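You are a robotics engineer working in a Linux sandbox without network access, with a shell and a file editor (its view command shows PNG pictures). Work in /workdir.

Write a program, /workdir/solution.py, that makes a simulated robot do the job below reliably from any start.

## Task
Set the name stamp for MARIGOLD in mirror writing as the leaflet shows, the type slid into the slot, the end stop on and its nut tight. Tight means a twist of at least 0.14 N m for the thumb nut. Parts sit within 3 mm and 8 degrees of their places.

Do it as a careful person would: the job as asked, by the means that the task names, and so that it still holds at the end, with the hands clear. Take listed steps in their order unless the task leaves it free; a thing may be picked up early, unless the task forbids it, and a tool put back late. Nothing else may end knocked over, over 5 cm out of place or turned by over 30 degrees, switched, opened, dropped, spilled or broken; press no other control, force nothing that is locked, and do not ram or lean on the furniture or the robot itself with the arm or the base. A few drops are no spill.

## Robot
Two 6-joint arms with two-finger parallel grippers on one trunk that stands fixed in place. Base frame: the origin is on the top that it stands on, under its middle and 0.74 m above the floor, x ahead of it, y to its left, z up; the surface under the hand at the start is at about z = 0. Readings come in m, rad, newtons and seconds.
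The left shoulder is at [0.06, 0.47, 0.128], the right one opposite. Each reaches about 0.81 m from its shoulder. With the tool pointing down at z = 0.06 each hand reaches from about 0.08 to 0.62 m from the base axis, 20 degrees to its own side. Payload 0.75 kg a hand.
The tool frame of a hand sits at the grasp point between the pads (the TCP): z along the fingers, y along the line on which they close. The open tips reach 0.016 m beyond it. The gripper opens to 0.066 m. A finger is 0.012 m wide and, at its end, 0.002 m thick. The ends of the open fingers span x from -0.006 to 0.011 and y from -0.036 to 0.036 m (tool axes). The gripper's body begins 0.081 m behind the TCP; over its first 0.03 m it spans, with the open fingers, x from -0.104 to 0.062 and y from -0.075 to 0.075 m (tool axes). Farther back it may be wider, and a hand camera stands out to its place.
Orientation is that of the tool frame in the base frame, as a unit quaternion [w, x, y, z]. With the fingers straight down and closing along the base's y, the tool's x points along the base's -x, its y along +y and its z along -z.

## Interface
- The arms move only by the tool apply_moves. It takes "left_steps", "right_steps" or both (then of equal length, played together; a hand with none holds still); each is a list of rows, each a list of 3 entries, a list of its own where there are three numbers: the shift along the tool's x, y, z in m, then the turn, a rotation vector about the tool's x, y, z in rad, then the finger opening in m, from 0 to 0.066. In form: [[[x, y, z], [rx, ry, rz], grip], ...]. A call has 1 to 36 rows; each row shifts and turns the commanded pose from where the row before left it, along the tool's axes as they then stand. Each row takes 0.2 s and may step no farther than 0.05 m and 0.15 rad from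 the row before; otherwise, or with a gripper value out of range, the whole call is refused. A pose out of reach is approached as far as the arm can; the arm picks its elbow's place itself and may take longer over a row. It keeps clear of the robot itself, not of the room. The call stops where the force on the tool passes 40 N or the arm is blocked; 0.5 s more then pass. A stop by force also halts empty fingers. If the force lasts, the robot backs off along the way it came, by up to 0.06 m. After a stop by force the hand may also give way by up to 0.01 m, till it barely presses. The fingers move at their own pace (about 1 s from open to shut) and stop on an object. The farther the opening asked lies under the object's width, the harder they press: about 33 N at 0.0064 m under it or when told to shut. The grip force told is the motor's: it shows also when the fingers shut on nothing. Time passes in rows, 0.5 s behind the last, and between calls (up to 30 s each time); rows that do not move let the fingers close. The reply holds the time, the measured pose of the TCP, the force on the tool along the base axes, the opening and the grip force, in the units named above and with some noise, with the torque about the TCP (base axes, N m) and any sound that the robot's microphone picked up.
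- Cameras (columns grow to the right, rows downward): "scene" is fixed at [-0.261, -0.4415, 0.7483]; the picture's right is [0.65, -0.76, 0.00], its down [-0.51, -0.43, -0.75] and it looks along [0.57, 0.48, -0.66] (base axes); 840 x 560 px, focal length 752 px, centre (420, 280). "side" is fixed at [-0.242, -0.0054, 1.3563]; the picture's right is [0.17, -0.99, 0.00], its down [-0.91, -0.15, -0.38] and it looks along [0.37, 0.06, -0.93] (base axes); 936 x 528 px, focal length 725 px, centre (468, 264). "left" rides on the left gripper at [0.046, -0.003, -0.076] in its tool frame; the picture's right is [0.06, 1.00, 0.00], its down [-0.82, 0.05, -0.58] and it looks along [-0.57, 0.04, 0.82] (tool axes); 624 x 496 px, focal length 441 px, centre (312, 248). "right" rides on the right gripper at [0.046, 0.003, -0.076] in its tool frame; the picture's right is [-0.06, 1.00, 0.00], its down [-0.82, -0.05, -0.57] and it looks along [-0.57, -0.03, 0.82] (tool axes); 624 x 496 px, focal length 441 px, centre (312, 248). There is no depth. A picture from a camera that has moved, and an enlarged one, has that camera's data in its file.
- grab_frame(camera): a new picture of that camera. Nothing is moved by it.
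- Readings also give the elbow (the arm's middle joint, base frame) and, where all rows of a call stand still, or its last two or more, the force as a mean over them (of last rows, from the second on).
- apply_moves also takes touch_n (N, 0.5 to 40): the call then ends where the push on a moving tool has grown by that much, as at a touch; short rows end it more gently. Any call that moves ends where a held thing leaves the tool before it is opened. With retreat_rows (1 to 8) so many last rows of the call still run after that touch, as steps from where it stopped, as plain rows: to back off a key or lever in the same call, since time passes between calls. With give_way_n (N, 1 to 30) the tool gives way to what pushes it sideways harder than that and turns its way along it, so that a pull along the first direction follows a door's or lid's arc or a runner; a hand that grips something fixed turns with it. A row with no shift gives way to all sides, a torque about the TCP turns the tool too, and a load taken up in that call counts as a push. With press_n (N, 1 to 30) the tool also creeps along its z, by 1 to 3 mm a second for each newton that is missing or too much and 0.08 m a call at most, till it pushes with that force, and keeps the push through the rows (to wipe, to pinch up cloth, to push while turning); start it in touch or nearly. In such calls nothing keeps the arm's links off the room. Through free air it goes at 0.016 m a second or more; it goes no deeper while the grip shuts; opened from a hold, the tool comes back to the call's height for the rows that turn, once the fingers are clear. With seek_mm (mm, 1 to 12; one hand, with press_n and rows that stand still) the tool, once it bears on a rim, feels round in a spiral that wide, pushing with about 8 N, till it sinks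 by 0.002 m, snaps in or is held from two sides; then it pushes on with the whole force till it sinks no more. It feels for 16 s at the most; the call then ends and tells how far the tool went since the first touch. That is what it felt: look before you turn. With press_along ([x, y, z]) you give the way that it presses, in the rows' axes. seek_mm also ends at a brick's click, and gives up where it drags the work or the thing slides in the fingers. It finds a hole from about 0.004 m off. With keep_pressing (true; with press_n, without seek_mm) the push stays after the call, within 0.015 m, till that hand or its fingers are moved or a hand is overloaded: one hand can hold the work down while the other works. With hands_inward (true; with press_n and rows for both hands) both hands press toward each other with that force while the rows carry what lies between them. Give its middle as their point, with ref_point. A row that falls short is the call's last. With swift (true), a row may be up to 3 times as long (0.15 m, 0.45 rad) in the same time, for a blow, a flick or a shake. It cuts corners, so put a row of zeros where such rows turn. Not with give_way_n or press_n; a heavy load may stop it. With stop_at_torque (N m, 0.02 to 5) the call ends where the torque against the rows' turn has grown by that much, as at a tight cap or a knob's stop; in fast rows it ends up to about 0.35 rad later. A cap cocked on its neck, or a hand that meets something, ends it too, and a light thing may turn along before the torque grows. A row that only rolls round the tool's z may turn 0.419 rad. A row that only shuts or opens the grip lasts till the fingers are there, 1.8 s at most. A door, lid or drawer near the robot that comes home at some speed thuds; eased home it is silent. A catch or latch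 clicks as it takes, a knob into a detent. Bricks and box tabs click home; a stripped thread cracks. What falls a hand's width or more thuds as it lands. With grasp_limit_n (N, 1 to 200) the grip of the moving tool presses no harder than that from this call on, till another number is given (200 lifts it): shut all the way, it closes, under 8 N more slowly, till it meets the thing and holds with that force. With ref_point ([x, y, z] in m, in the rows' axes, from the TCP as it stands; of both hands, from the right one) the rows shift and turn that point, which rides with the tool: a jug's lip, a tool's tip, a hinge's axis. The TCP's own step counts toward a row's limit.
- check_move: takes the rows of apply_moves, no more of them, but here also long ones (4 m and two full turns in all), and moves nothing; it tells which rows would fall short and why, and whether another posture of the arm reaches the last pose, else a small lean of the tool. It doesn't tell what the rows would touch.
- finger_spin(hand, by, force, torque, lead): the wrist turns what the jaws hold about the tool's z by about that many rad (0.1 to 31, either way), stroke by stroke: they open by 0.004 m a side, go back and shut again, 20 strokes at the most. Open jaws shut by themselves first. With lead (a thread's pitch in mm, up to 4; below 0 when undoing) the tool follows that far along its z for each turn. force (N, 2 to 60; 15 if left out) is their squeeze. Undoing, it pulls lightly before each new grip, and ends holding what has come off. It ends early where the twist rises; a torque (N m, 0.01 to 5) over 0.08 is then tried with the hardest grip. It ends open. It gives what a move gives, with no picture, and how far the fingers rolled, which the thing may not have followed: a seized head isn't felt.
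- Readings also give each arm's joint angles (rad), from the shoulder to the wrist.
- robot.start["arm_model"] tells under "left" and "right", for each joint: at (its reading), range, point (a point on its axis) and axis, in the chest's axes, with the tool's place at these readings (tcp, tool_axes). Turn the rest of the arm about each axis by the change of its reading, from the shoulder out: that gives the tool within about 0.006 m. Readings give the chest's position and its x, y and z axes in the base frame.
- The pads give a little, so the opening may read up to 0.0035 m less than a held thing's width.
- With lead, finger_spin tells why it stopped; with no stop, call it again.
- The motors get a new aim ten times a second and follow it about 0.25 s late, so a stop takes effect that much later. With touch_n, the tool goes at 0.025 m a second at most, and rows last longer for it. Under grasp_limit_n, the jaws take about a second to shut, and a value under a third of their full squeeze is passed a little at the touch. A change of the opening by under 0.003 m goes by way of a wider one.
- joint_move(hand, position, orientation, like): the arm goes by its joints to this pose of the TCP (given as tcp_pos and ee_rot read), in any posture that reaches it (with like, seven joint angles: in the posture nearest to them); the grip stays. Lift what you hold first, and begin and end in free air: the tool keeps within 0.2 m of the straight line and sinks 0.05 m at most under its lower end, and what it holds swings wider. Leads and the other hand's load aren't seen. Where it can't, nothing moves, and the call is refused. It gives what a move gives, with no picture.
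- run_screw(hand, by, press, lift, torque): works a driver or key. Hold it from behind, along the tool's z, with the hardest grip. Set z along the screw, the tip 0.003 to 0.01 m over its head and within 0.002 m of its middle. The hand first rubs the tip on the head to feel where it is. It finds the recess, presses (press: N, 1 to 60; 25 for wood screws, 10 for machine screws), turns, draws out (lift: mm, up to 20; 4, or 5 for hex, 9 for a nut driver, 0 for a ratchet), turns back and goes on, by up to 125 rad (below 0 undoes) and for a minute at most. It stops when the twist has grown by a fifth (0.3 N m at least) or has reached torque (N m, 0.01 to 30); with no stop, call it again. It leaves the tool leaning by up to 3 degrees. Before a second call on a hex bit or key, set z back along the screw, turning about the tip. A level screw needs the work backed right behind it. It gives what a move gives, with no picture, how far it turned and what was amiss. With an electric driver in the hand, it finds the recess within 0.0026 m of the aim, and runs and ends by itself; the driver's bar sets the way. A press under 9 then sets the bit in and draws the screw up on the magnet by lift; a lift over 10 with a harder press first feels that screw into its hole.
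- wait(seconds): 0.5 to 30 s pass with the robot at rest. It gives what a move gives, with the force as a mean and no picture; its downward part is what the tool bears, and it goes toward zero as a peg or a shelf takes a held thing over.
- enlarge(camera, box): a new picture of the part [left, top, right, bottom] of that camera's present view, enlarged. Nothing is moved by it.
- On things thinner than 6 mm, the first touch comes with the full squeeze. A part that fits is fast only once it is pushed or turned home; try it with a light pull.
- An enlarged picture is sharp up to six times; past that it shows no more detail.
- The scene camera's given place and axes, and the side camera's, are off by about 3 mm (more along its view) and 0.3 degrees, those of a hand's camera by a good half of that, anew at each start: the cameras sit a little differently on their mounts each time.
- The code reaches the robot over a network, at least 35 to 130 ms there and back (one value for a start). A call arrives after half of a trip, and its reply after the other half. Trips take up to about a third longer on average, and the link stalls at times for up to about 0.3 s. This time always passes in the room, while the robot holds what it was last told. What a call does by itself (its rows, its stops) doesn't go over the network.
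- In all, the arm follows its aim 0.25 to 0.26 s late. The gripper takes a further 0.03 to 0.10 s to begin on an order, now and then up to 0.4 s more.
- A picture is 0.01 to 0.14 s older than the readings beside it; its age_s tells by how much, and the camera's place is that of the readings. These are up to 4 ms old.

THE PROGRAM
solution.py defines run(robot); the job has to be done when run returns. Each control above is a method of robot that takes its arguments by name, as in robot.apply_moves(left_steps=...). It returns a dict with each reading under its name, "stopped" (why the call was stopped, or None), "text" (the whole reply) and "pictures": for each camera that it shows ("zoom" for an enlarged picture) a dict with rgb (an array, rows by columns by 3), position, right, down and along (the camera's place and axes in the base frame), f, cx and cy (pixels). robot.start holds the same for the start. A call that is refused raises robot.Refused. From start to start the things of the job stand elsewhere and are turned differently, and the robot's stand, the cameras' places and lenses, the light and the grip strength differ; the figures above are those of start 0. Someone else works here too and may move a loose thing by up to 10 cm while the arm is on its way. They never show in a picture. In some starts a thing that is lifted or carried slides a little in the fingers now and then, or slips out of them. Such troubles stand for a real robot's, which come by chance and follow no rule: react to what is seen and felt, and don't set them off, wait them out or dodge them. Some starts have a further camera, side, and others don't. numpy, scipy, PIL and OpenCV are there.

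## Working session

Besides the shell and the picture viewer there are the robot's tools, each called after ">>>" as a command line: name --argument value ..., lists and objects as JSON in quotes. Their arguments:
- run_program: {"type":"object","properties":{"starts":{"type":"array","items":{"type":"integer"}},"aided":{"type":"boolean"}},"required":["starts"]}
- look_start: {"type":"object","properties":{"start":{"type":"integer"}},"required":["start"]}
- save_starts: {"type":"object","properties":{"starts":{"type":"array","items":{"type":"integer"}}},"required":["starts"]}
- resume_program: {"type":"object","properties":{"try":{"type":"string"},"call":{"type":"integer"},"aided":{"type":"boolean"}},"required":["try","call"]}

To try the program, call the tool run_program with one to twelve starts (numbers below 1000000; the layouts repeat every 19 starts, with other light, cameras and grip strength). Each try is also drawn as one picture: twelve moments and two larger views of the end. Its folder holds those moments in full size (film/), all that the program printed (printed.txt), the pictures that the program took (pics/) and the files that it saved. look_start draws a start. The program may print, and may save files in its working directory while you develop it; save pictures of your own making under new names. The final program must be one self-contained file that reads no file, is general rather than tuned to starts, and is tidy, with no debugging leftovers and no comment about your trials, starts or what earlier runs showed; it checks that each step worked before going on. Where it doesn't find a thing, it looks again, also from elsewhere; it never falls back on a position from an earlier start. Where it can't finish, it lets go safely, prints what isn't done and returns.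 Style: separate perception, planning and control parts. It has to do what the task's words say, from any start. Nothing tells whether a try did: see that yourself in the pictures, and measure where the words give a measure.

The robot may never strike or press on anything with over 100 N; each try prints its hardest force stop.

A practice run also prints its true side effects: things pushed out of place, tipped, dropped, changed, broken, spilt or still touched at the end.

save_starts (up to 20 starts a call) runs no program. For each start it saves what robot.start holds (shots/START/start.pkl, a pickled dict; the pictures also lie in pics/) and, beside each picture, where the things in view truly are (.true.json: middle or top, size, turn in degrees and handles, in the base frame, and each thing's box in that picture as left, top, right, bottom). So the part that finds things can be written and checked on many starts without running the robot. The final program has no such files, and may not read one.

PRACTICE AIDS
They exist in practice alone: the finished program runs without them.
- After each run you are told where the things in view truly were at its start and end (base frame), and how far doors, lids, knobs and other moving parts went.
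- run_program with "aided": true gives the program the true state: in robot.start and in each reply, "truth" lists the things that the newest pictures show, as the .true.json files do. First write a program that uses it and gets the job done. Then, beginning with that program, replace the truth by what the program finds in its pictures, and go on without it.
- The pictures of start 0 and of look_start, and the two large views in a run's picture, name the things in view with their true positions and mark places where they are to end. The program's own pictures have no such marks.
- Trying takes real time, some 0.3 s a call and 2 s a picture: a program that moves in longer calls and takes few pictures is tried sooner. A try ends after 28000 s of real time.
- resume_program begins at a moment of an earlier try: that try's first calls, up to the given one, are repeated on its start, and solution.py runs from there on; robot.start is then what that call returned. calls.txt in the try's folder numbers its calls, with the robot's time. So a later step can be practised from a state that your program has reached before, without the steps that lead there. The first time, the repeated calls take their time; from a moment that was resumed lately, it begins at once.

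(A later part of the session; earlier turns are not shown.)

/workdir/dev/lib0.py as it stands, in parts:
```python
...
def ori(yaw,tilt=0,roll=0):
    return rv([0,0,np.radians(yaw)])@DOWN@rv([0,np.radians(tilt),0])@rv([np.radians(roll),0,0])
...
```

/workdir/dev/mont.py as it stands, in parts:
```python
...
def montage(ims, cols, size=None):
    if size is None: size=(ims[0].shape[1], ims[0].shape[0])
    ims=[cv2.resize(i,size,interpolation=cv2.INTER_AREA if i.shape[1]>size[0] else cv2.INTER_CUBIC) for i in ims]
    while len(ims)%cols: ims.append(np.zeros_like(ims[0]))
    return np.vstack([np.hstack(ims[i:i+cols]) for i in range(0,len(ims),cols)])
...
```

View /workdir/tmp/a.png

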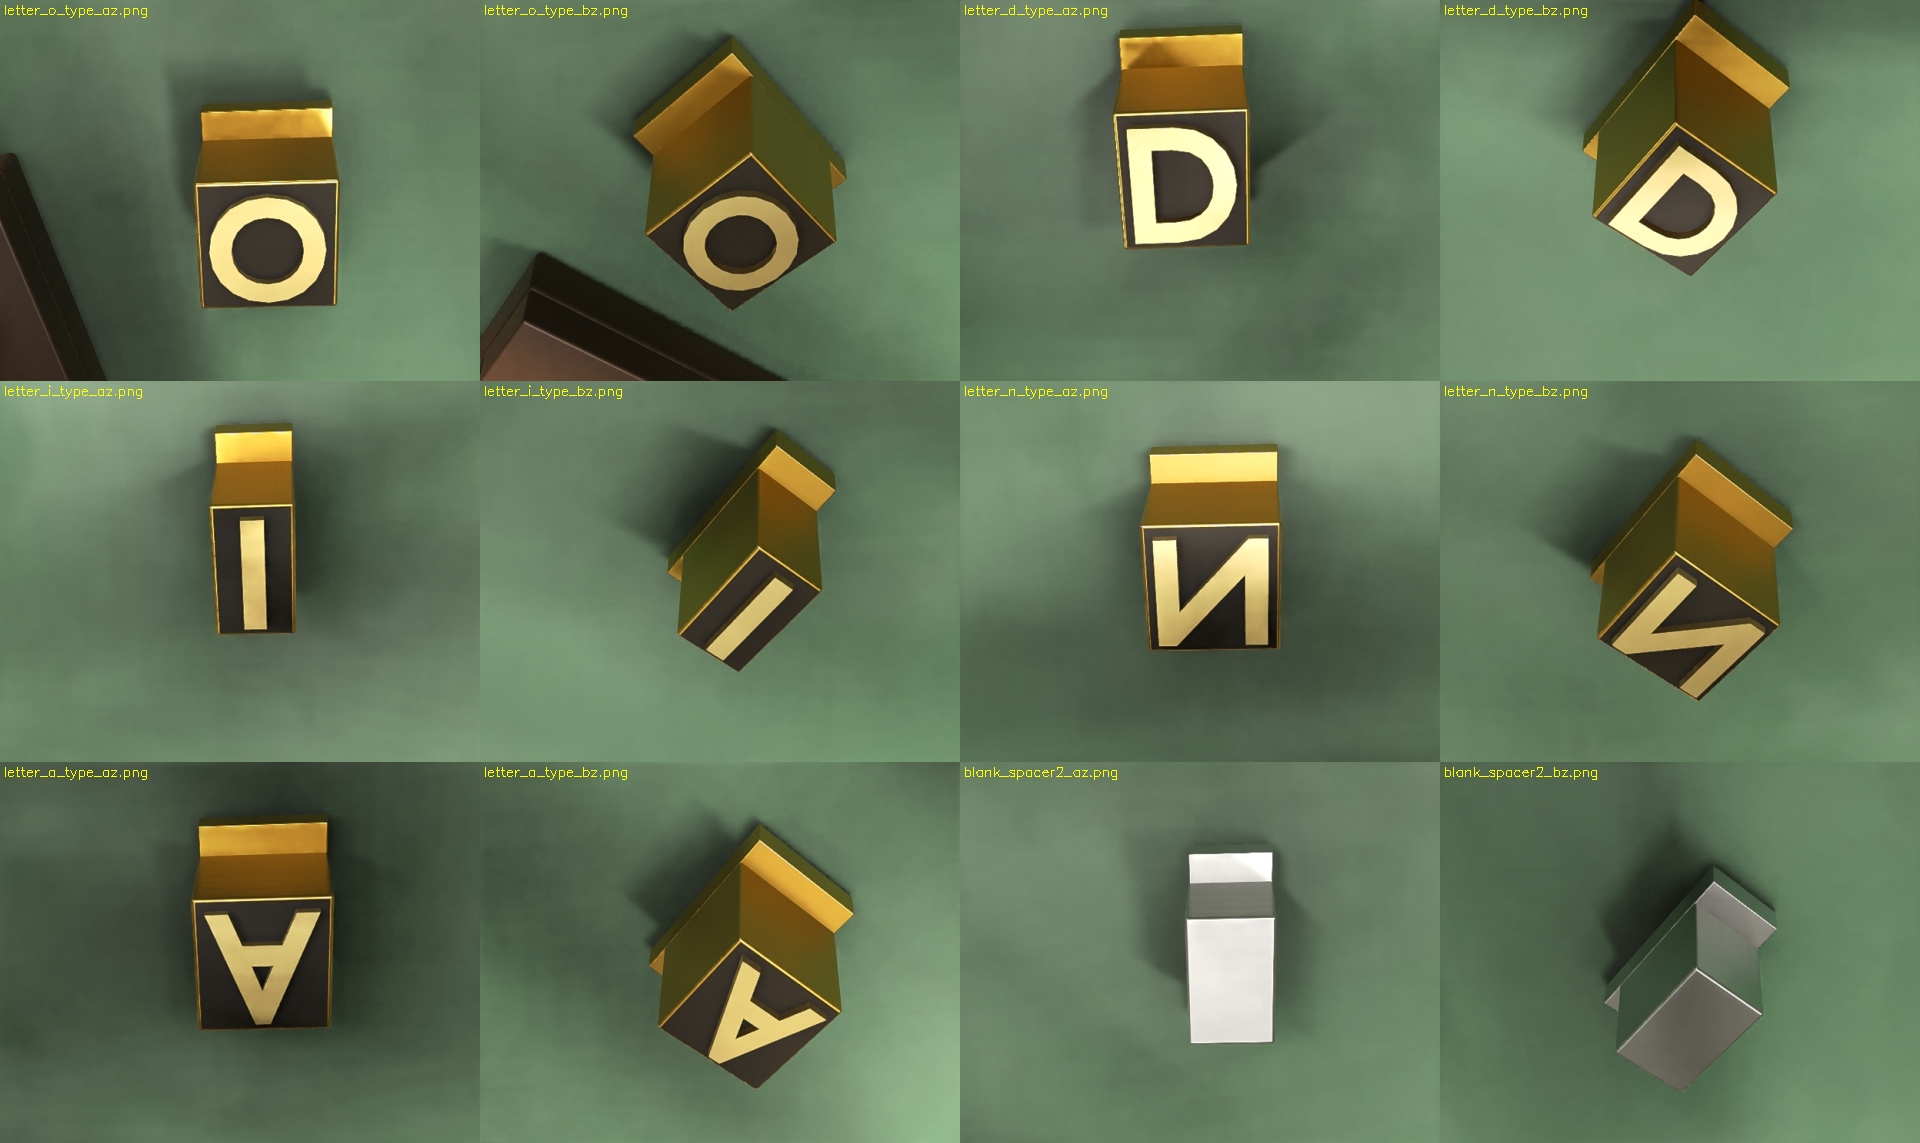

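```bash
cd /workdir; cat > dev/kin.py <<'EOF'
import numpy as np
import cv2
def rotation(v):
    return cv2.Rodrigues(np.asarray(v, float))[0]
def rotvec(R):
    from scipy.spatial.transform import Rotation
    return Rotation.from_matrix(R).as_rotvec()
def unit(v):
    return v/np.linalg.norm(v)
def angle_about(axis,a,b):
    a=a-axis*(a@axis); b=b-axis*(b@axis)
    return np.arctan2(axis@np.cross(a,b),a@b)
REAL=[0,1,3,4,5,6]
class Kin:
    def __init__(s,start,side):
        m=start['arm_model'][side]
        A=np.array(start['chest axes'],float).T; c=np.array(start['chest position'],float)
        s.limits=np.array(m['range'])[REAL]
        s.axes=np.array([unit(A@np.array(m['axis'][i])) for i in REAL])
        s.points=np.array([c+A@np.array(m['point'][i]) for i in REAL])
        U,_,V=np.linalg.svd(A@np.array(m['tool_axes']).T)
        s.R0=U@V; s.p0=c+A@np.array(m['tcp'])
        p,R,pts,ax=s.chain(-np.array(m['at'])[REAL])
        s.p0,s.R0,s.points,s.axes=p,R,pts,ax
    def chain(s,q):
        R=np.eye(3); t=np.zeros(3); pts=[]; ax=[]
        for a,p,x in zip(s.axes,s.points,q):
            pts.append(R@p+t); ax.append(R@a)
            Q=rotation(a*x); t=R@(p-Q@p)+t; R=R@Q
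        return R@s.p0+t,R@s.R0,np.array(pts),np.array(ax)
    def fk(s,q): return s.chain(q)[:2]
    def jac(s,q):
        p,R,pts,ax=s.chain(q)
        return np.vstack([np.cross(ax,p-pts).T,ax.T])
    def ik(s,p,R,q):
        q=np.array(q,float)
        for i in range(30):
            a,B=s.fk(q); e=np.r_[p-a,rotvec(R@B.T)]
            if np.abs(e).max()<1e-6: break
            J=s.jac(q); d=np.linalg.solve(J.T@J+1e-6*np.eye(6),J.T@e)
            q+=d*min(1,0.5/np.abs(d).max())
        return q
EOF
cat > tmp/t1.py <<'EOF'
import sys,pickle,re; sys.path.insert(0,'dev')
from kin import *; from lib0 import ori,q2R
np.set_printoptions(precision=4,suppress=True,linewidth=200)
st=pickle.load(open('shots/0/start.pkl','rb'))
for side in('left','right'):
    K=Kin(st,side); print(side); print(K.points); print(K.axes); print(K.p0,K.R0)
K=Kin(st,'right')
O={'a':ori(0),'same':ori(0),'e':ori(90,20),'f':ori(90,-20),'g':ori(0),'h':ori(0),'grip':ori(0)}
for l in open('runs/003_start0/printed.txt'):
    m=re.match(r'(\S+) right t=\S+ cmd=\[(.*?)\] err=\[(.*?)\] rot=\[(.*?)\] F=\[(.*?)\] M=\[(.*?)\].*q=\[(.*?)\]',l)
    if not m: continue
    c=np.array(m[2].split(),float)/1e3; e=np.array(m[3].split(),float)/1e3; q=np.array(m[7].split(','),float)[REAL]
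    F=np.array(m[5].split(',')+m[6].split(','),float)
    R=O.get(m[1],ori(90)); qc=K.ik(c,R,q)
    Rm=rotation(np.radians(np.array(m[4].split(),float)))@R
    qm=K.ik(c+e,Rm,q)
    print(f'{m[1]:5s}',np.round((K.fk(q)[0]-c-e)*1e3,1),'qm-qc',np.round((qm-qc)*1e3,1),'qm',np.round(qm*1e3,1),'tau',np.round(K.jac(q).T@F,2))
EOF
python3 tmp/t1.py
```

```text
left
[[0.0603 0.47   0.08  ]
 [0.0603 0.47   0.128 ]
 [0.1199 0.47   0.428 ]
 [0.1198 0.47   0.628 ]
 [0.1199 0.47   0.728 ]
 [0.1199 0.47   0.8327]]
[[ 0.      0.     -1.    ]
 [ 0.0001  1.      0.    ]
 [ 0.0001  1.      0.    ]
 [-0.      0.0001 -1.    ]
 [ 0.0001  1.     -0.    ]
 [-0.0002  0.     -1.    ]]
[0.1198 0.4699 0.9277] [[ 1.      0.0008 -0.0007]
 [-0.0008  1.     -0.    ]
 [ 0.0007  0.      1.    ]]
right
[[ 0.0601 -0.47    0.08  ]
 [ 0.0601 -0.47    0.128 ]
 [ 0.1196 -0.47    0.428 ]
 [ 0.1196 -0.4701  0.628 ]
 [ 0.1196 -0.47    0.7281]
 [ 0.1196 -0.47    0.8328]]
[[ 0.      0.      1.    ]
 [ 0.0001  1.      0.    ]
 [ 0.0001  1.      0.    ]
 [-0.0001  0.      1.    ]
 [ 0.0001  1.      0.    ]
 [-0.0002  0.0001  1.    ]]
[ 0.1195 -0.47    0.9278] [[ 1.     -0.0008 -0.001 ]
 [ 0.0008  1.      0.0001]
 [ 0.001  -0.0001  1.    ]]
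a     [0.  0.5 0. ] qm-qc [ -0.9  -0.3 -12.4  -3.2   8.2  -0.4] qm [ 926.5  154.7 1589.5   -2.6 1393.4  926. ] tau [ 0.37 -0.92 -0.63  0.19  0.23  0.  ]
same  [-0.3  0.  -0.2] qm-qc [ -1.3  -0.7 -10.5  -2.1   5.3  -0.9] qm [ 926.2  154.3 1591.4   -1.6 1390.5  925.5] tau [-0.27 -0.86 -0.97 -0.11 -0.07 -0.01]
same  [0.3 0.7 0. ] qm-qc [-0.6 -1.1 -9.4 -3.2  5.9 -0.1] qm [ 926.8  154.  1592.6   -2.6 1391.1  926.3] tau [-0.24 -1.11 -0.8  -0.12  0.21  0.  ]
same  [0.3 0.8 0.2] qm-qc [-0.8 -1.2 -8.5 -3.2  5.2 -0.2] qm [ 926.7  153.8 1593.5   -2.6 1390.4  926.2] tau [ 0.08 -0.85 -0.63  0.07  0.18 -0.01]
b     [0.  0.3 0.5] qm-qc [-0.6  0.4 -1.3 -3.9  0.2  5.2] qm [ 931.5  372.6 1351.8   -4.5 1417.4 -634.4] tau [-0.24  0.59  2.52 -0.07  1.53  0.04]
c     [-0.2  0.6  0.4] qm-qc [  2.    5.2 -14.2  -7.4  16.7   1.6] qm [ 982.4  520.9 1242.2   -8.  1387.1 -589.6] tau [-0.05  0.81  2.73  0.05  2.02 -0.  ]
+x1   [0.1 0.5 0.2] qm-qc [  3.8   5.3 -13.6  -7.9  13.6   3.5] qm [ 982.5  523.  1239.4   -8.5 1385.4 -589.5] tau [ 0.2  -0.13  0.7   0.14  0.8  -0.  ]
+x1   [0.  0.4 0.2] qm-qc [  5.4   3.7 -11.   -7.9  12.6   5.1] qm [ 982.4  523.5 1238.5   -8.5 1385.8 -589.5] tau [-0.01  0.19  1.36  0.02  1.18  0.02]
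+x1   [ 0.7 -0.1  0.1] qm-qc [ 6.7  2.6 -8.8 -7.9 11.5  6.4] qm [ 982.   524.5 1237.2   -8.5 1386.1 -589.9] tau [0.25 1.04 2.85 0.17 1.89 0.03]
+x1   [ 0.  -0.1  0.5] qm-qc [ 5.3  2.4 -7.1 -7.9 10.   6.7] qm [ 979.   526.3 1235.4   -8.5 1386.  -591.2] tau [ 0.35  0.09  2.23  0.21  1.84 -0.  ]
-x1   [ 0.9 -0.3  1.1] qm-qc [  3.2   4.9 -11.3  -7.9  11.7   4.7] qm [ 978.6  526.7 1234.7   -8.5 1386.3 -591.6] tau [ 0.04 -0.27  1.09  0.08  1.14  0.03]
-x1   [ 0.9 -0.3  0.1] qm-qc [  1.6   7.  -14.8  -7.9  13.1   3. ] qm [ 978.6  526.7 1234.7   -8.5 1386.3 -591.6] tau [-0.12 -0.31  0.21 -0.    0.49  0.02]
-x1   [ 0.7 -0.6 -0.4] qm-qc [ -0.5   9.6 -17.8  -6.9  12.1   0.8] qm [ 978.2  527.3 1235.1   -7.5 1383.9 -592.1] tau [ 0.05 -1.17 -1.16  0.05 -0.23  0.02]
-x1   [-0.   0.3 -0.1] qm-qc [ -2.   10.9 -17.   -7.9  11.4   1.3] qm [ 978.4  526.6 1239.4   -8.5 1381.8 -590. ] tau [-0.12 -0.72 -1.51  0.   -0.75  0.01]
+y1   [ 0.   0.1 -0.2] qm-qc [-2.8  7.  -8.7 -7.9  7.   0.5] qm [ 978.7  525.7 1242.6   -8.5 1379.5 -589.7] tau [-0.21 -0.11 -0.18 -0.04 -0.06 -0.02]
+y1   [0.4 0.  0. ] qm-qc [-1.2  3.4 -2.  -7.9  3.9  2. ] qm [ 981.4  525.2 1244.1   -8.5 1378.5 -587. ] tau [-0.35  0.21  0.64 -0.09  0.43 -0.01]
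+y1   [ 0.3 -0.1  0. ] qm-qc [-2.4  0.9  2.3 -7.9  2.1  0.9] qm [ 981.4  525.7 1243.2   -8.5 1378.8 -587. ] tau [-0.05  0.4   1.34  0.02  0.89 -0.  ]
+y1   [ 0.5 -0.3 -0.1] qm-qc [-3.1 -1.2  0.4 -7.4  2.3  0. ] qm [ 981.8  526.7 1236.1   -8.  1381.1 -586.7] tau [-0.56  1.06  2.93 -0.14  1.74  0.02]
-y1   [-0.4 -0.  -0.1] qm-qc [-1.9  2.2 -5.3 -7.4  4.6  1.3] qm [ 981.9  527.  1235.6   -8.  1381.3 -586.6] tau [-0.02 -0.11  0.55 -0.    0.49 -0.01]
-y1   [-0.4 -0.  -0. ] qm-qc [ -0.8   5.3 -10.3  -7.4   6.4   2.4] qm [ 981.9  527.1 1235.8   -8.  1381.  -586.6] tau [-0.02 -0.52 -0.08  0.05  0.19 -0.  ]
-y1   [-0.2  0.3  0.4] qm-qc [  0.2   9.1 -15.4  -6.9  10.1   5. ] qm [ 981.7  527.9 1235.9   -7.5 1382.6 -585.2] tau [-0.14 -1.1  -1.56  0.   -0.65 -0.  ]
-y1   [-0.1  0.4  0.3] qm-qc [  1.7  11.2 -16.1  -7.9  10.2   6.7] qm [ 982.1  526.8 1240.3   -8.5 1380.6 -584.6] tau [-0.05 -0.98 -1.76 -0.02 -0.87 -0.02]
+z1   [-0.   0.6  0.2] qm-qc [  1.5  11.4 -11.3  -7.4   7.7   4.6] qm [ 981.9  526.3 1242.9   -8.  1381.  -586.6] tau [ 0.27 -0.72 -1.92  0.13 -1.16 -0.  ]
+z1   [-0.3  0.3 -0.3] qm-qc [ 1.4 11.9 -8.4 -7.4  4.3  4.5] qm [ 981.8  526.1 1243.6   -8.  1380.5 -586.7] tau [ 0.34 -0.42 -1.26  0.17 -0.83  0.04]
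+z1   [-0.3  0.3 -0.3] qm-qc [ 1.4 12.6 -6.3 -7.4  1.4  4.5] qm [ 981.8  526.1 1243.6   -8.  1380.5 -586.7] tau [ 0.07  0.44 -0.3   0.07 -0.59 -0.01]
+z1   [-0.4  0.1 -0.4] qm-qc [ 1.8 13.  -3.8 -8.4  0.   5.1] qm [ 982.2  525.8 1243.9   -8.9 1382.  -586.1] tau [ 0.28  0.89  0.35  0.12 -0.31  0.01]
-z1   [-0.4  0.1 -0.5] qm-qc [ 1.8 12.2 -6.2 -8.4  3.2  5.1] qm [ 982.2  525.7 1243.7   -8.9 1382.3 -586.1] tau [-0.06  0.38  0.01  0.06 -0.35 -0.02]
-z1   [-0.4  0.2 -0.6] qm-qc [ 1.6 11.1 -8.1 -8.4  6.2  5. ] qm [ 982.   525.3 1244.    -8.9 1382.4 -586.3] tau [-0.28 -0.8  -1.92 -0.1  -1.08 -0.01]
-z1   [-0.4  0.2 -0.5] qm-qc [  1.6  10.5 -10.1  -8.4   8.8   5. ] qm [ 982.   525.4 1244.2   -8.9 1382.1 -586.3] tau [ 0.02  0.22 -0.26  0.   -0.2   0.01]
-z1   [-0.1  0.  -0. ] qm-qc [  2.3  11.2 -10.3  -8.4   8.3   5.7] qm [ 982.7  526.9 1246.1   -8.9 1378.7 -585.6] tau [ 0.07 -0.73 -1.96  0.04 -1.12 -0.  ]
d     [-0.   0.3  0.1] qm-qc [  1.9  -4.8 -11.2  -7.5  11.1   3.9] qm [ 982.3  537.5 1303.    -8.1 1297.1 -587.3] tau [-0.09 -1.44 -1.03 -0.   -0.02  0.02]
e     [ 0.5 -0.1  0. ] qm-qc [ -8.7  -7.1  28.   11.1 -40.9   1.9] qm [1066.5 1004.5  286.2 -184.1 2132.5 -579.6] tau [-0.3   0.    0.72 -0.    1.24 -0.07]
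f     [0.3 0.  0.7] qm-qc [ -4.7  10.5  37.7   7.4 -38.5 -16.7] qm [ 966.2  482.9 1271.2  219.7 1114.8 -676.3] tau [-0.31  0.22 -2.52  0.05 -2.   -0.02]
g     [-0.1  0.2  0.3] qm-qc [ -7.5 -33.2  72.2   0.9 -60.   -4.1] qm [1099.8  449.5 1181.8    1.5 1489.8 1102.2] tau [-0.25  0.93  2.69 -0.06  1.69  0.02]
h     [0.3 0.2 0. ] qm-qc [ -7.5 -19.4  34.    2.4 -39.4  -2.9] qm [1044.3  460.3 1350.2    3.  1306.8 1047.8] tau [-0.01 -1.45 -0.93 -0.05  0.09 -0.02]
grip  [ 0.   0.2 -0.6] qm-qc [ -8.4 -18.9  39.2   3.3 -46.7  -5.8] qm [1043.5  460.8 1355.5    3.9 1299.4 1045. ] tau [ 0.7  -1.3  -1.11  0.31 -0.09 -0.02]
grip  [ 0.2  0.4 -0.1] qm-qc [ -7.3 -18.7  40.6   4.9 -47.4  -5.1] qm [1044.5  461.1 1356.8    5.5 1298.7 1045.6] tau [ 0.21 -0.55 -0.53  0.02 -0.12 -0.03]
```

```bash
cd /workdir; cat > dev/geo0.py <<'EOF'
import numpy as np, cv2, pickle, sys
from kin import rotation, rotvec
def load(f):
    d=pickle.load(open(f,'rb'))
    R=np.array([d['right'],d['down'],d['along']]).T; U,_,V=np.linalg.svd(R)
    d['R']=U@V; d['p']=np.array(d['position'])*1e3
    return d
def sample(edges,step):
    P=[];T=[];I=[]
    for i,(a,b,*n) in enumerate(edges):
        a=np.array(a,float);b=np.array(b,float);L=np.linalg.norm(b-a)
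        k=n[0] if n else max(1,int(L/step))
        t=(np.arange(k)+.5)/k
        P.append(a+t[:,None]*(b-a));T.append(np.tile((b-a)/L,(k,1)));I+= [i]*k
    return np.vstack(P),np.vstack(T),np.array(I)
def visible(P,eye,boxes,eps=0.25):
    ok=np.ones(len(P),bool); D=eye-P; D[np.abs(D)<1e-9]=1e-9
    for lo,hi in boxes:
        lo,hi=np.minimum(lo,hi)+eps,np.maximum(lo,hi)-eps
        a=(lo-P)/D;b=(hi-P)/D
        n=np.minimum(a,b).max(1);f=np.maximum(a,b).min(1)
        ok&=~((n<f)&(f>0))
    return ok
def project(d,R,t,P):
    C=P@R.T+t
    return C[:,:2]/np.maximum(C[:,2:],1)*d['f']+[d['cx']-.5,d['cy']-.5]
def loop(pts): return [(pts[i],pts[(i+1)%len(pts)]) for i in range(len(pts))]
def line(pts): return [(pts[i],pts[i+1]) for i in range(len(pts)-1)]
def rect(x0,x1,y0,y1,z): return loop([(x0,y0,z),(x1,y0,z),(x1,y1,z),(x0,y1,z)])
def circle(x,y,z,r,n=24): return [(a,b,1) for a,b in loop([(x+r*np.cos(a),y+r*np.sin(a),z) for a in np.arange(n)*2*np.pi/n])]
def profiles(img,uv,nrm,r,sub=1.0):
    s=np.arange(-r-1,r+1.01,sub); tg=nrm[:,::-1]*[1,-1]; acc=0
    for k in(-2,-1,0,1,2):
        X=uv[:,None]+s[None,:,None]*nrm[:,None]+k*tg[:,None]
        acc=acc+cv2.remap(img,X[...,0].astype('f4'),X[...,1].astype('f4'),cv2.INTER_LINEAR,borderMode=cv2.BORDER_REPLICATE)
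    g=np.linalg.norm(acc[:,2:]-acc[:,:-2],axis=2)/5
    return s[1:-1],g
def draw(d,R,t,P,ok,k=2):
    im=cv2.resize(d['rgb'][...,::-1],None,fx=k,fy=k,interpolation=cv2.INTER_CUBIC)
    im=(255*(im/255.)**0.7).astype('u1')
    for u in project(d,R,t,P[ok]):
        if np.abs(u).max()<3000: cv2.circle(im,(int(((u[0]+.5)*k-.5)*8),int(((u[1]+.5)*k-.5)*8)),8,(255,0,255),-1,cv2.LINE_AA,3)
    return im
def holder(g):
    E=[];B=[]
    L,W,zt=g['wl'],g['ww'],g['wz']
    E+=rect(-L,L,-W,W,zt)+rect(-L,L,-W,W,0)
    B+=[((-L,-W,0),(L,W,zt))]
    zf,zw,zl,ul,vi,vl,c=g['zf'],g['zw'],g['zl'],g['ul'],g['vi'],g['vl'],g['c']
    H,V=118,22
    for s in(1,-1):
        E+=line([(ul,s*V,zw),(H,s*V,zw),(H,s*(vi+c),zw),(ul,s*(vi+c),zw)])
        E+=[((ul,s*vi,zw-g['cz']),(H,s*vi,zw-g['cz'])),((ul,s*vi,zf),(H,s*vi,zf))]
        E+=line([(-H,s*V,zl),(ul,s*V,zl),(ul,s*(vl+g['lv']),zl),(ul-g['lu'],s*vl,zl),(g['ue'],s*vl,zl)])
        E+=[((ul,s*V,zw),(ul,s*(vi+c),zw))]
        E+=[((g['ue'],s*vl,zl),(g['ue'],s*V,zl))]
        B+=[((-H,s*vi,10),(H,s*V,zw-g['cz'])),((-H,s*(vi+c),10),(H,s*V,zw)),((-H,s*vl,zw),(ul-g['lu'],s*V,zl)),((-H,s*(vl+g['lv']),zw),(ul,s*V,zl))]
        E+=line([(s*L,g['tw'],g['tz']),(s*g['tl'],g['tw'],g['tz']),(s*g['tl'],-g['tw'],g['tz']),(s*L,-g['tw'],g['tz'])])
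        for q in(1,-1): E+=[((s*L,q*g['pv'],zt),(s*119,q*g['pv'],zt))]
    E+=[((H,-vi,zf),(H,vi,zf)),((-H,-V,zl),(-H,V,zl)),((g['ue'],-vl,zl),(g['ue'],vl,zl)),((g['ue'],-vl,zf),(g['ue'],vl,zf))]
    B+=[((-H,-V,10),(H,V,zf)),((-H,-V,10),(g['ue'],V,zl))]
    E+=circle(g['us'],0,g['zs'],g['rs'],12)
    return E,B
G=dict(wl=134.5,ww=38.5,wz=16,zf=18,zw=23,zl=26,ul=45,vi=13.7,vl=9.7,c=1.5,cz=1.5,lv=4,lu=4,ue=-110,tw=10,tl=154.5,tz=3,pv=22.5,us=101,zs=32,rs=2)
def objpose(d,centre,yaw):
    Ro=rotation([0,0,np.radians(yaw)]); return d['R'].T@Ro, d['R'].T@(np.array(centre)-d['p'])
EOF
cat > tmp/t2.py <<'EOF'
import sys; sys.path.insert(0,'dev')
from geo0 import *; from mont import montage
E,B=holder(G); P,T,I=sample(E,1.5); ims=[]
for n in('scene_h','scene_h1','side_h','side_h1'):
    d=load(f'runs/004_start0/{n}.pkl'); R,t=objpose(d,(335,20,0),-90)
    ims.append(draw(d,R,t,P,visible(P,-R.T@t,B),1))
cv2.imwrite('tmp/a.png',montage(ims,2,(936,600)))
EOF
python3 tmp/t2.py
```

```text
(no output)
```

View /workdir/tmp/a.png

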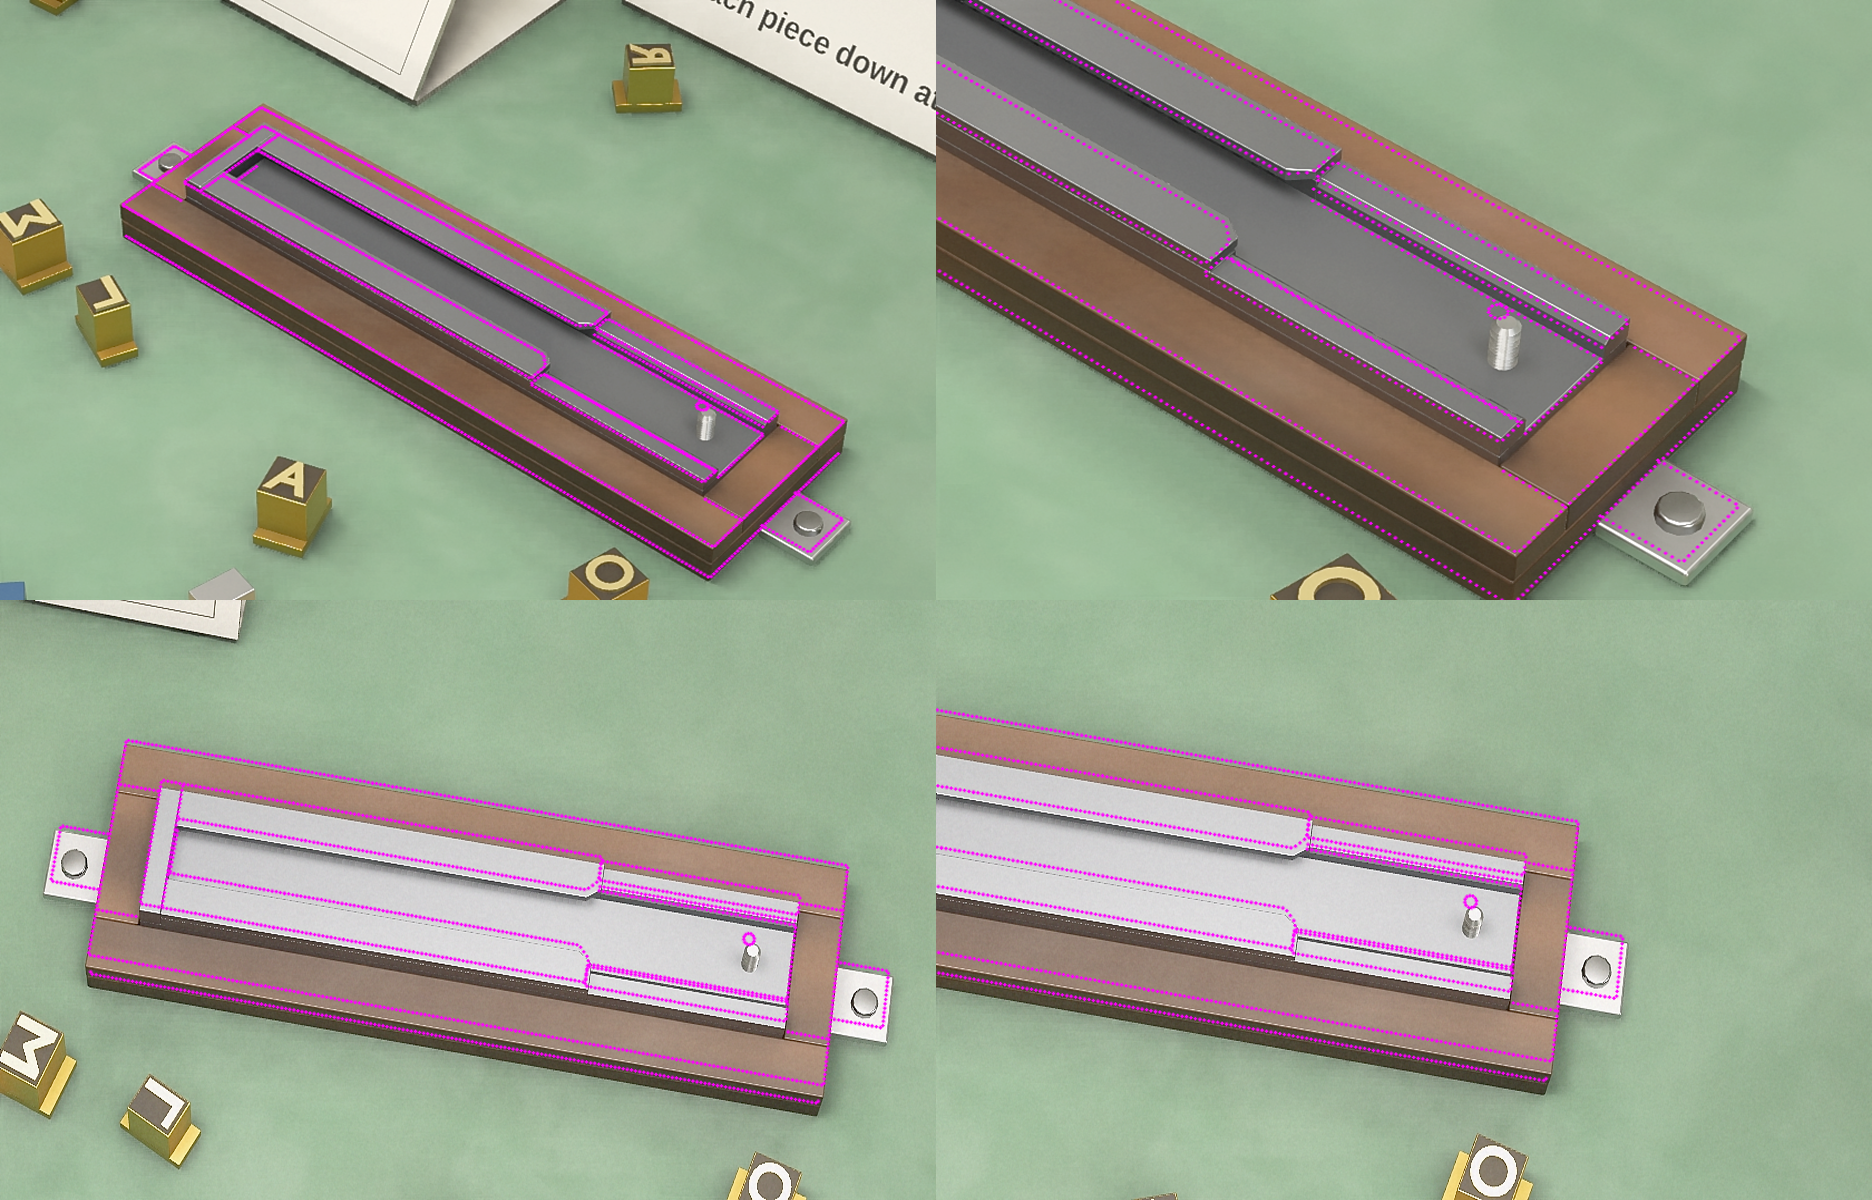

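```bash
cd /workdir; cat >> dev/geo0.py <<'EOF'

def orient_maps(rgb,k):
    im=cv2.resize(rgb.astype('f4'),None,fx=1/k,fy=1/k,interpolation=cv2.INTER_AREA)
    im=np.log(im+25)
    gx=cv2.Sobel(im,cv2.CV_32F,1,0)/8; gy=cv2.Sobel(im,cv2.CV_32F,0,1)/8
    xx,xy,yy=(gx*gx).sum(2),(gx*gy).sum(2),(gy*gy).sum(2)
    out=[]
    for a in np.arange(12)*np.pi/12:
        c,s=np.cos(a),np.sin(a)
        al=c*c*xx+2*c*s*xy+s*s*yy; tot=xx+yy
        m=np.sqrt(tot); r=(al/(tot+1e-9))**4*m/(m+0.05)
        out.append(cv2.GaussianBlur(r.astype('f4'),(0,0),0.8))
    return np.array(out)
def normals(d,R,t,P,T):
    uv=project(d,R,t,P); tg=project(d,R,t,P+0.1*T)-uv
    tg/=np.linalg.norm(tg,axis=1)[:,None]+1e-12
    return uv,tg[:,::-1]*[1,-1]
def coarse(d,R,t,P,T,B,reach=70,k=3,rolls=np.arange(-6,6.1,2),scales=(.9,.95,1,1.05,1.1),top=4):
    M=orient_maps(d['rgb'],k); r=int(reach/k); M=np.pad(M,((0,0),(2*r,2*r),(2*r,2*r)))
    W=np.lib.stride_tricks.sliding_window_view(M,(2*r+1,2*r+1),(1,2))
    ok=visible(P,-R.T@t,B); P,T=P[ok],T[ok]
    uv=project(d,R,t,P); h,w=d['rgb'].shape[:2]
    ins=(uv[:,0]>0)&(uv[:,0]<w)&(uv[:,1]>0)&(uv[:,1]<h)
    c=(P[ins]@R.T+t).mean(0); res=[]
    for a in rolls:
        for s in scales:
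            Q=rotation(c/np.linalg.norm(c)*np.radians(a)); R1=Q@R; t1=Q@t+c*(s-1)
            uv,n=normals(d,R1,t1,P,T); u=np.round((uv+.5)/k-.5).astype(int)+r
            o=np.round(np.arctan2(n[:,1],n[:,0])/np.pi*12).astype(int)%12
            m=(u[:,0]>=0)&(u[:,0]<W.shape[2])&(u[:,1]>=0)&(u[:,1]<W.shape[1])
            S=W[o[m],u[m,1],u[m,0]].sum(0)*s
            j,i=np.unravel_index(S.argmax(),S.shape)
            c2=c/c[2]+np.array([i-r,j-r,0])*k/d['f']
            v=np.cross(c/np.linalg.norm(c),c2/np.linalg.norm(c2)); Q=rotation(v)
            res.append((S.max(),Q@R1,Q@t1))
    res.sort(key=lambda x:-x[0]); return res[:top]
def match(d,R,t,P,T,B,sig):
    if 'img' not in d: d['img']=cv2.GaussianBlur(np.log(d['rgb'].astype('f4')+25),(0,0),0.6)
    uv,n=normals(d,R,t,P,T); h,w=d['rgb'].shape[:2]
    ok=visible(P,-R.T@t,B)&(uv[:,0]>3)&(uv[:,0]<w-4)&(uv[:,1]>3)&(uv[:,1]<h-4)&((P@R.T+t)[:,2]>20)
    uv,n=uv[ok],n[ok]
    s,g=profiles(d['img'],uv,n,int(np.ceil(2.5*sig+1)))
    pk=np.zeros_like(g); a,b,c=g[:,:-2],g[:,1:-1],g[:,2:]
    ispk=(b>a)&(b>=c); off=s[1:-1]+np.where(ispk,0.5*(a-c)/np.where(ispk,a-2*b+c,1),0)
    wgt=ispk*b**2/(b**2+0.12**2)*np.exp(-.5*(off/sig)**2)
    tot=wgt.sum(1); e=(wgt*off).sum(1)/(tot+1e-9)
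    return ok,uv,n,e,np.minimum(tot,1)
def posejac(d,R,t,P,n):
    C=P@R.T+t; f=d['f']; z=C[:,2]
    a=np.c_[n[:,0]*f/z,n[:,1]*f/z,-f*(n[:,0]*C[:,0]+n[:,1]*C[:,1])/z**2]
    return np.c_[a,np.cross(C,a)]
def refine(ds,R,t,P,T,B,sigs=(5,4,3,2.5,2,1.5,1.2,1,1,1),prior=(20,.1)):
    for sig in sigs:
        for it in range(2):
            H=np.diag([1/prior[0]**2]*3+[1/prior[1]**2]*3)*30; b=np.zeros(6); sc=[]
            for d in ds:
                ok,uv,n,e,w=match(d,R,t,P,T,B,sig); J=posejac(d,R,t,P[ok],n)
                H+=J.T@(J*w[:,None]); b+=J.T@(w*e); sc.append(w)
            x=np.linalg.solve(H,b); Q=rotation(x[3:]); R=Q@R; t=Q@t+x[:3]
    return R,t,np.concatenate(sc).mean(),H
EOF
cat > tmp/t3.py <<'EOF'
import sys,time; sys.path.insert(0,'dev')
from geo0 import *; from mont import montage
np.set_printoptions(precision=2,suppress=True,linewidth=200)
G.update(tw=12,tl=158.5,tz=4,zs=31,us=102)
E,B=holder(G); P,T,I=sample(E,2); Pc,Tc,_=sample(E,6)
sets=[]
groups=[[f'runs/004_start0/h{i}.pkl',f'runs/004_start0/h{i}z.pkl'] for i in range(1,9)]+[[f'runs/003_start0/v{i}.pkl'] for i in(1,2,3,4,6)]+[[f'runs/004_start0/{c}_{n}.pkl' for n in('h','h1','h2')] for c in('scene','side')]
for g in groups:
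    ds=[load(f) for f in g]; d=ds[0]; R0,t0=objpose(d,(335,20,0),-90); t1=time.time()
    best=max((refine(ds[:1],R,t,P,T,B) for _,R,t in coarse(d,R0,t0,Pc,Tc,B)),key=lambda r:r[2])
    R,t,sc,H=refine(ds,best[0],best[1],P,T,B,(4,3,2,2,1.5,1.5))
    Ro=rotation([0,0,-np.pi/2]); Rc=Ro@R.T; pc=np.array([335,20,0])-Rc@t
    print(g[0],round(best[2],2),round(sc,2),'dp',pc-d['p'],'dr',np.degrees(rotvec(Rc@d['R'].T)),round(time.time()-t1,2))
    sets.append([ds,R,t])
keys=list(G); 
def fixed(E,ref): return [(e[0],e[1],k) for e,k in zip(E,ref)]
for sig in(4,3,3,2,2,2,1.5,1.5,1.5,1.5,1.2,1.2,1.2,1.2):
    E,B=holder(G); P,T,I=sample(E,2); cnt=np.bincount(I)
    dP=[]
    for k in keys:
        g2=dict(G); g2[k]+=0.01; dP.append((sample(fixed(holder(g2)[0],cnt),2)[0]-P)/0.01)
    dP=np.array(dP); nk=len(keys); N=nk+6*len(sets); H=np.eye(N)*1e-2; H[:nk,:nk]+=np.eye(nk)*3; b=np.zeros(N)
    for i,(ds,R,t) in enumerate(sets):
        for d in ds:
            ok,uv,n,e,w=match(d,R,t,P,T,B,sig); Jp=posejac(d,R,t,P[ok],n)
            J=np.zeros((ok.sum(),N)); J[:,nk+6*i:nk+6*i+6]=Jp; J[:,:nk]=np.einsum('kni,ni->nk',dP[:,ok]@R.T,Jp[:,:3])
            H+=J.T@(J*w[:,None]); b+=J.T@(w*e)
    H[keys.index('zs'),keys.index('zs')]+=0
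    H[keys.index('zl'),keys.index('zl')]+=1e-3
    x=np.linalg.solve(H,b)
    for j,k in enumerate(keys): G[k]+=x[j]
    for i,s in enumerate(sets):
        y=x[nk+6*i:nk+6*i+6]; Q=rotation(y[3:]); s[1]=Q@s[1]; s[2]=Q@s[2]+y[:3]
print({k:round(float(v),2) for k,v in G.items()})
E,B=holder(G); P,T,I=sample(E,1.5); ims=[]
for i in(0,1,2,3,6,13):
    ds,R,t=sets[i]; d=ds[1]; ims.append(draw(d,R,t,P,visible(P,-R.T@t,B),1.5))
cv2.imwrite('tmp/a.png',montage(ims,2,(936,744)))
EOF
python3 tmp/t3.py
```

```text
runs/004_start0/h1.pkl 0.64 0.72 dp [-10.7    2.64  -2.86] dr [-2.25 -5.47  0.79] 1.29
runs/004_start0/h2.pkl 0.63 0.68 dp [ 2.34  1.66 -3.4 ] dr [-2.26  0.45  1.55] 0.68
runs/004_start0/h3.pkl 0.69 0.77 dp [ 0.72  2.05 -2.63] dr [-1.55 -1.2   1.34] 0.57
runs/004_start0/h4.pkl 0.47 0.55 dp [-0.85  3.69 -9.59] dr [-2.26 -2.85  1.06] 0.83
runs/004_start0/h5.pkl 0.61 0.69 dp [  7.49   9.97 -11.6 ] dr [-4.64  1.03  0.5 ] 0.63
runs/004_start0/h6.pkl 0.64 0.73 dp [-3.81  4.93 -7.54] dr [-2.25  1.71  3.51] 0.86
runs/004_start0/h7.pkl 0.64 0.69 dp [-0.29  2.11 -8.33] dr [-1.55  1.27  3.65] 0.66
runs/004_start0/h8.pkl 0.68 0.69 dp [ 6.46  1.4  -3.4 ] dr [-1.04  3.35  3.99] 0.51
runs/003_start0/v1.pkl 0.64 0.79 dp [ 0.6   0.07 -6.85] dr [-1.35 -1.16  0.81] 0.87
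runs/003_start0/v2.pkl 0.62 0.73 dp [-1.32  3.2  -5.63] dr [-1.77 -1.74  0.78] 0.78
runs/003_start0/v3.pkl 0.62 0.71 dp [ 0.67  3.94 -3.  ] dr [-2.65 -1.15  0.98] 0.74
runs/003_start0/v4.pkl 0.74 0.85 dp [-3.11  6.95 -8.31] dr [-4.42 -0.93 -0.14] 0.79
runs/003_start0/v6.pkl 0.64 0.75 dp [ -1.37   1.11 -16.15] dr [-2.05 -3.08  0.55] 0.77
runs/004_start0/scene_h.pkl 0.65 0.66 dp [ 42.58 -31.88 -31.1 ] dr [2.1  0.81 1.87] 1.27
runs/004_start0/side_h.pkl 0.66 0.72 dp [-10.76  44.11 -60.73] dr [-1.77 -1.48 -0.74] 1.25
{'wl': 134.97, 'ww': 39.96, 'wz': 17.25, 'zf': 19.54, 'zw': 24.96, 'zl': 28.21, 'ul': 46.28, 'vi': 13.43, 'vl': 9.53, 'c': 1.5, 'cz': 1.47, 'lv': 3.49, 'lu': 4.8, 'ue': -110.34, 'tw': 11.52, 'tl': 156.55, 'tz': 2.98, 'pv': 22.36, 'us': 103.08, 'zs': 31.06, 'rs': 2.11}
```

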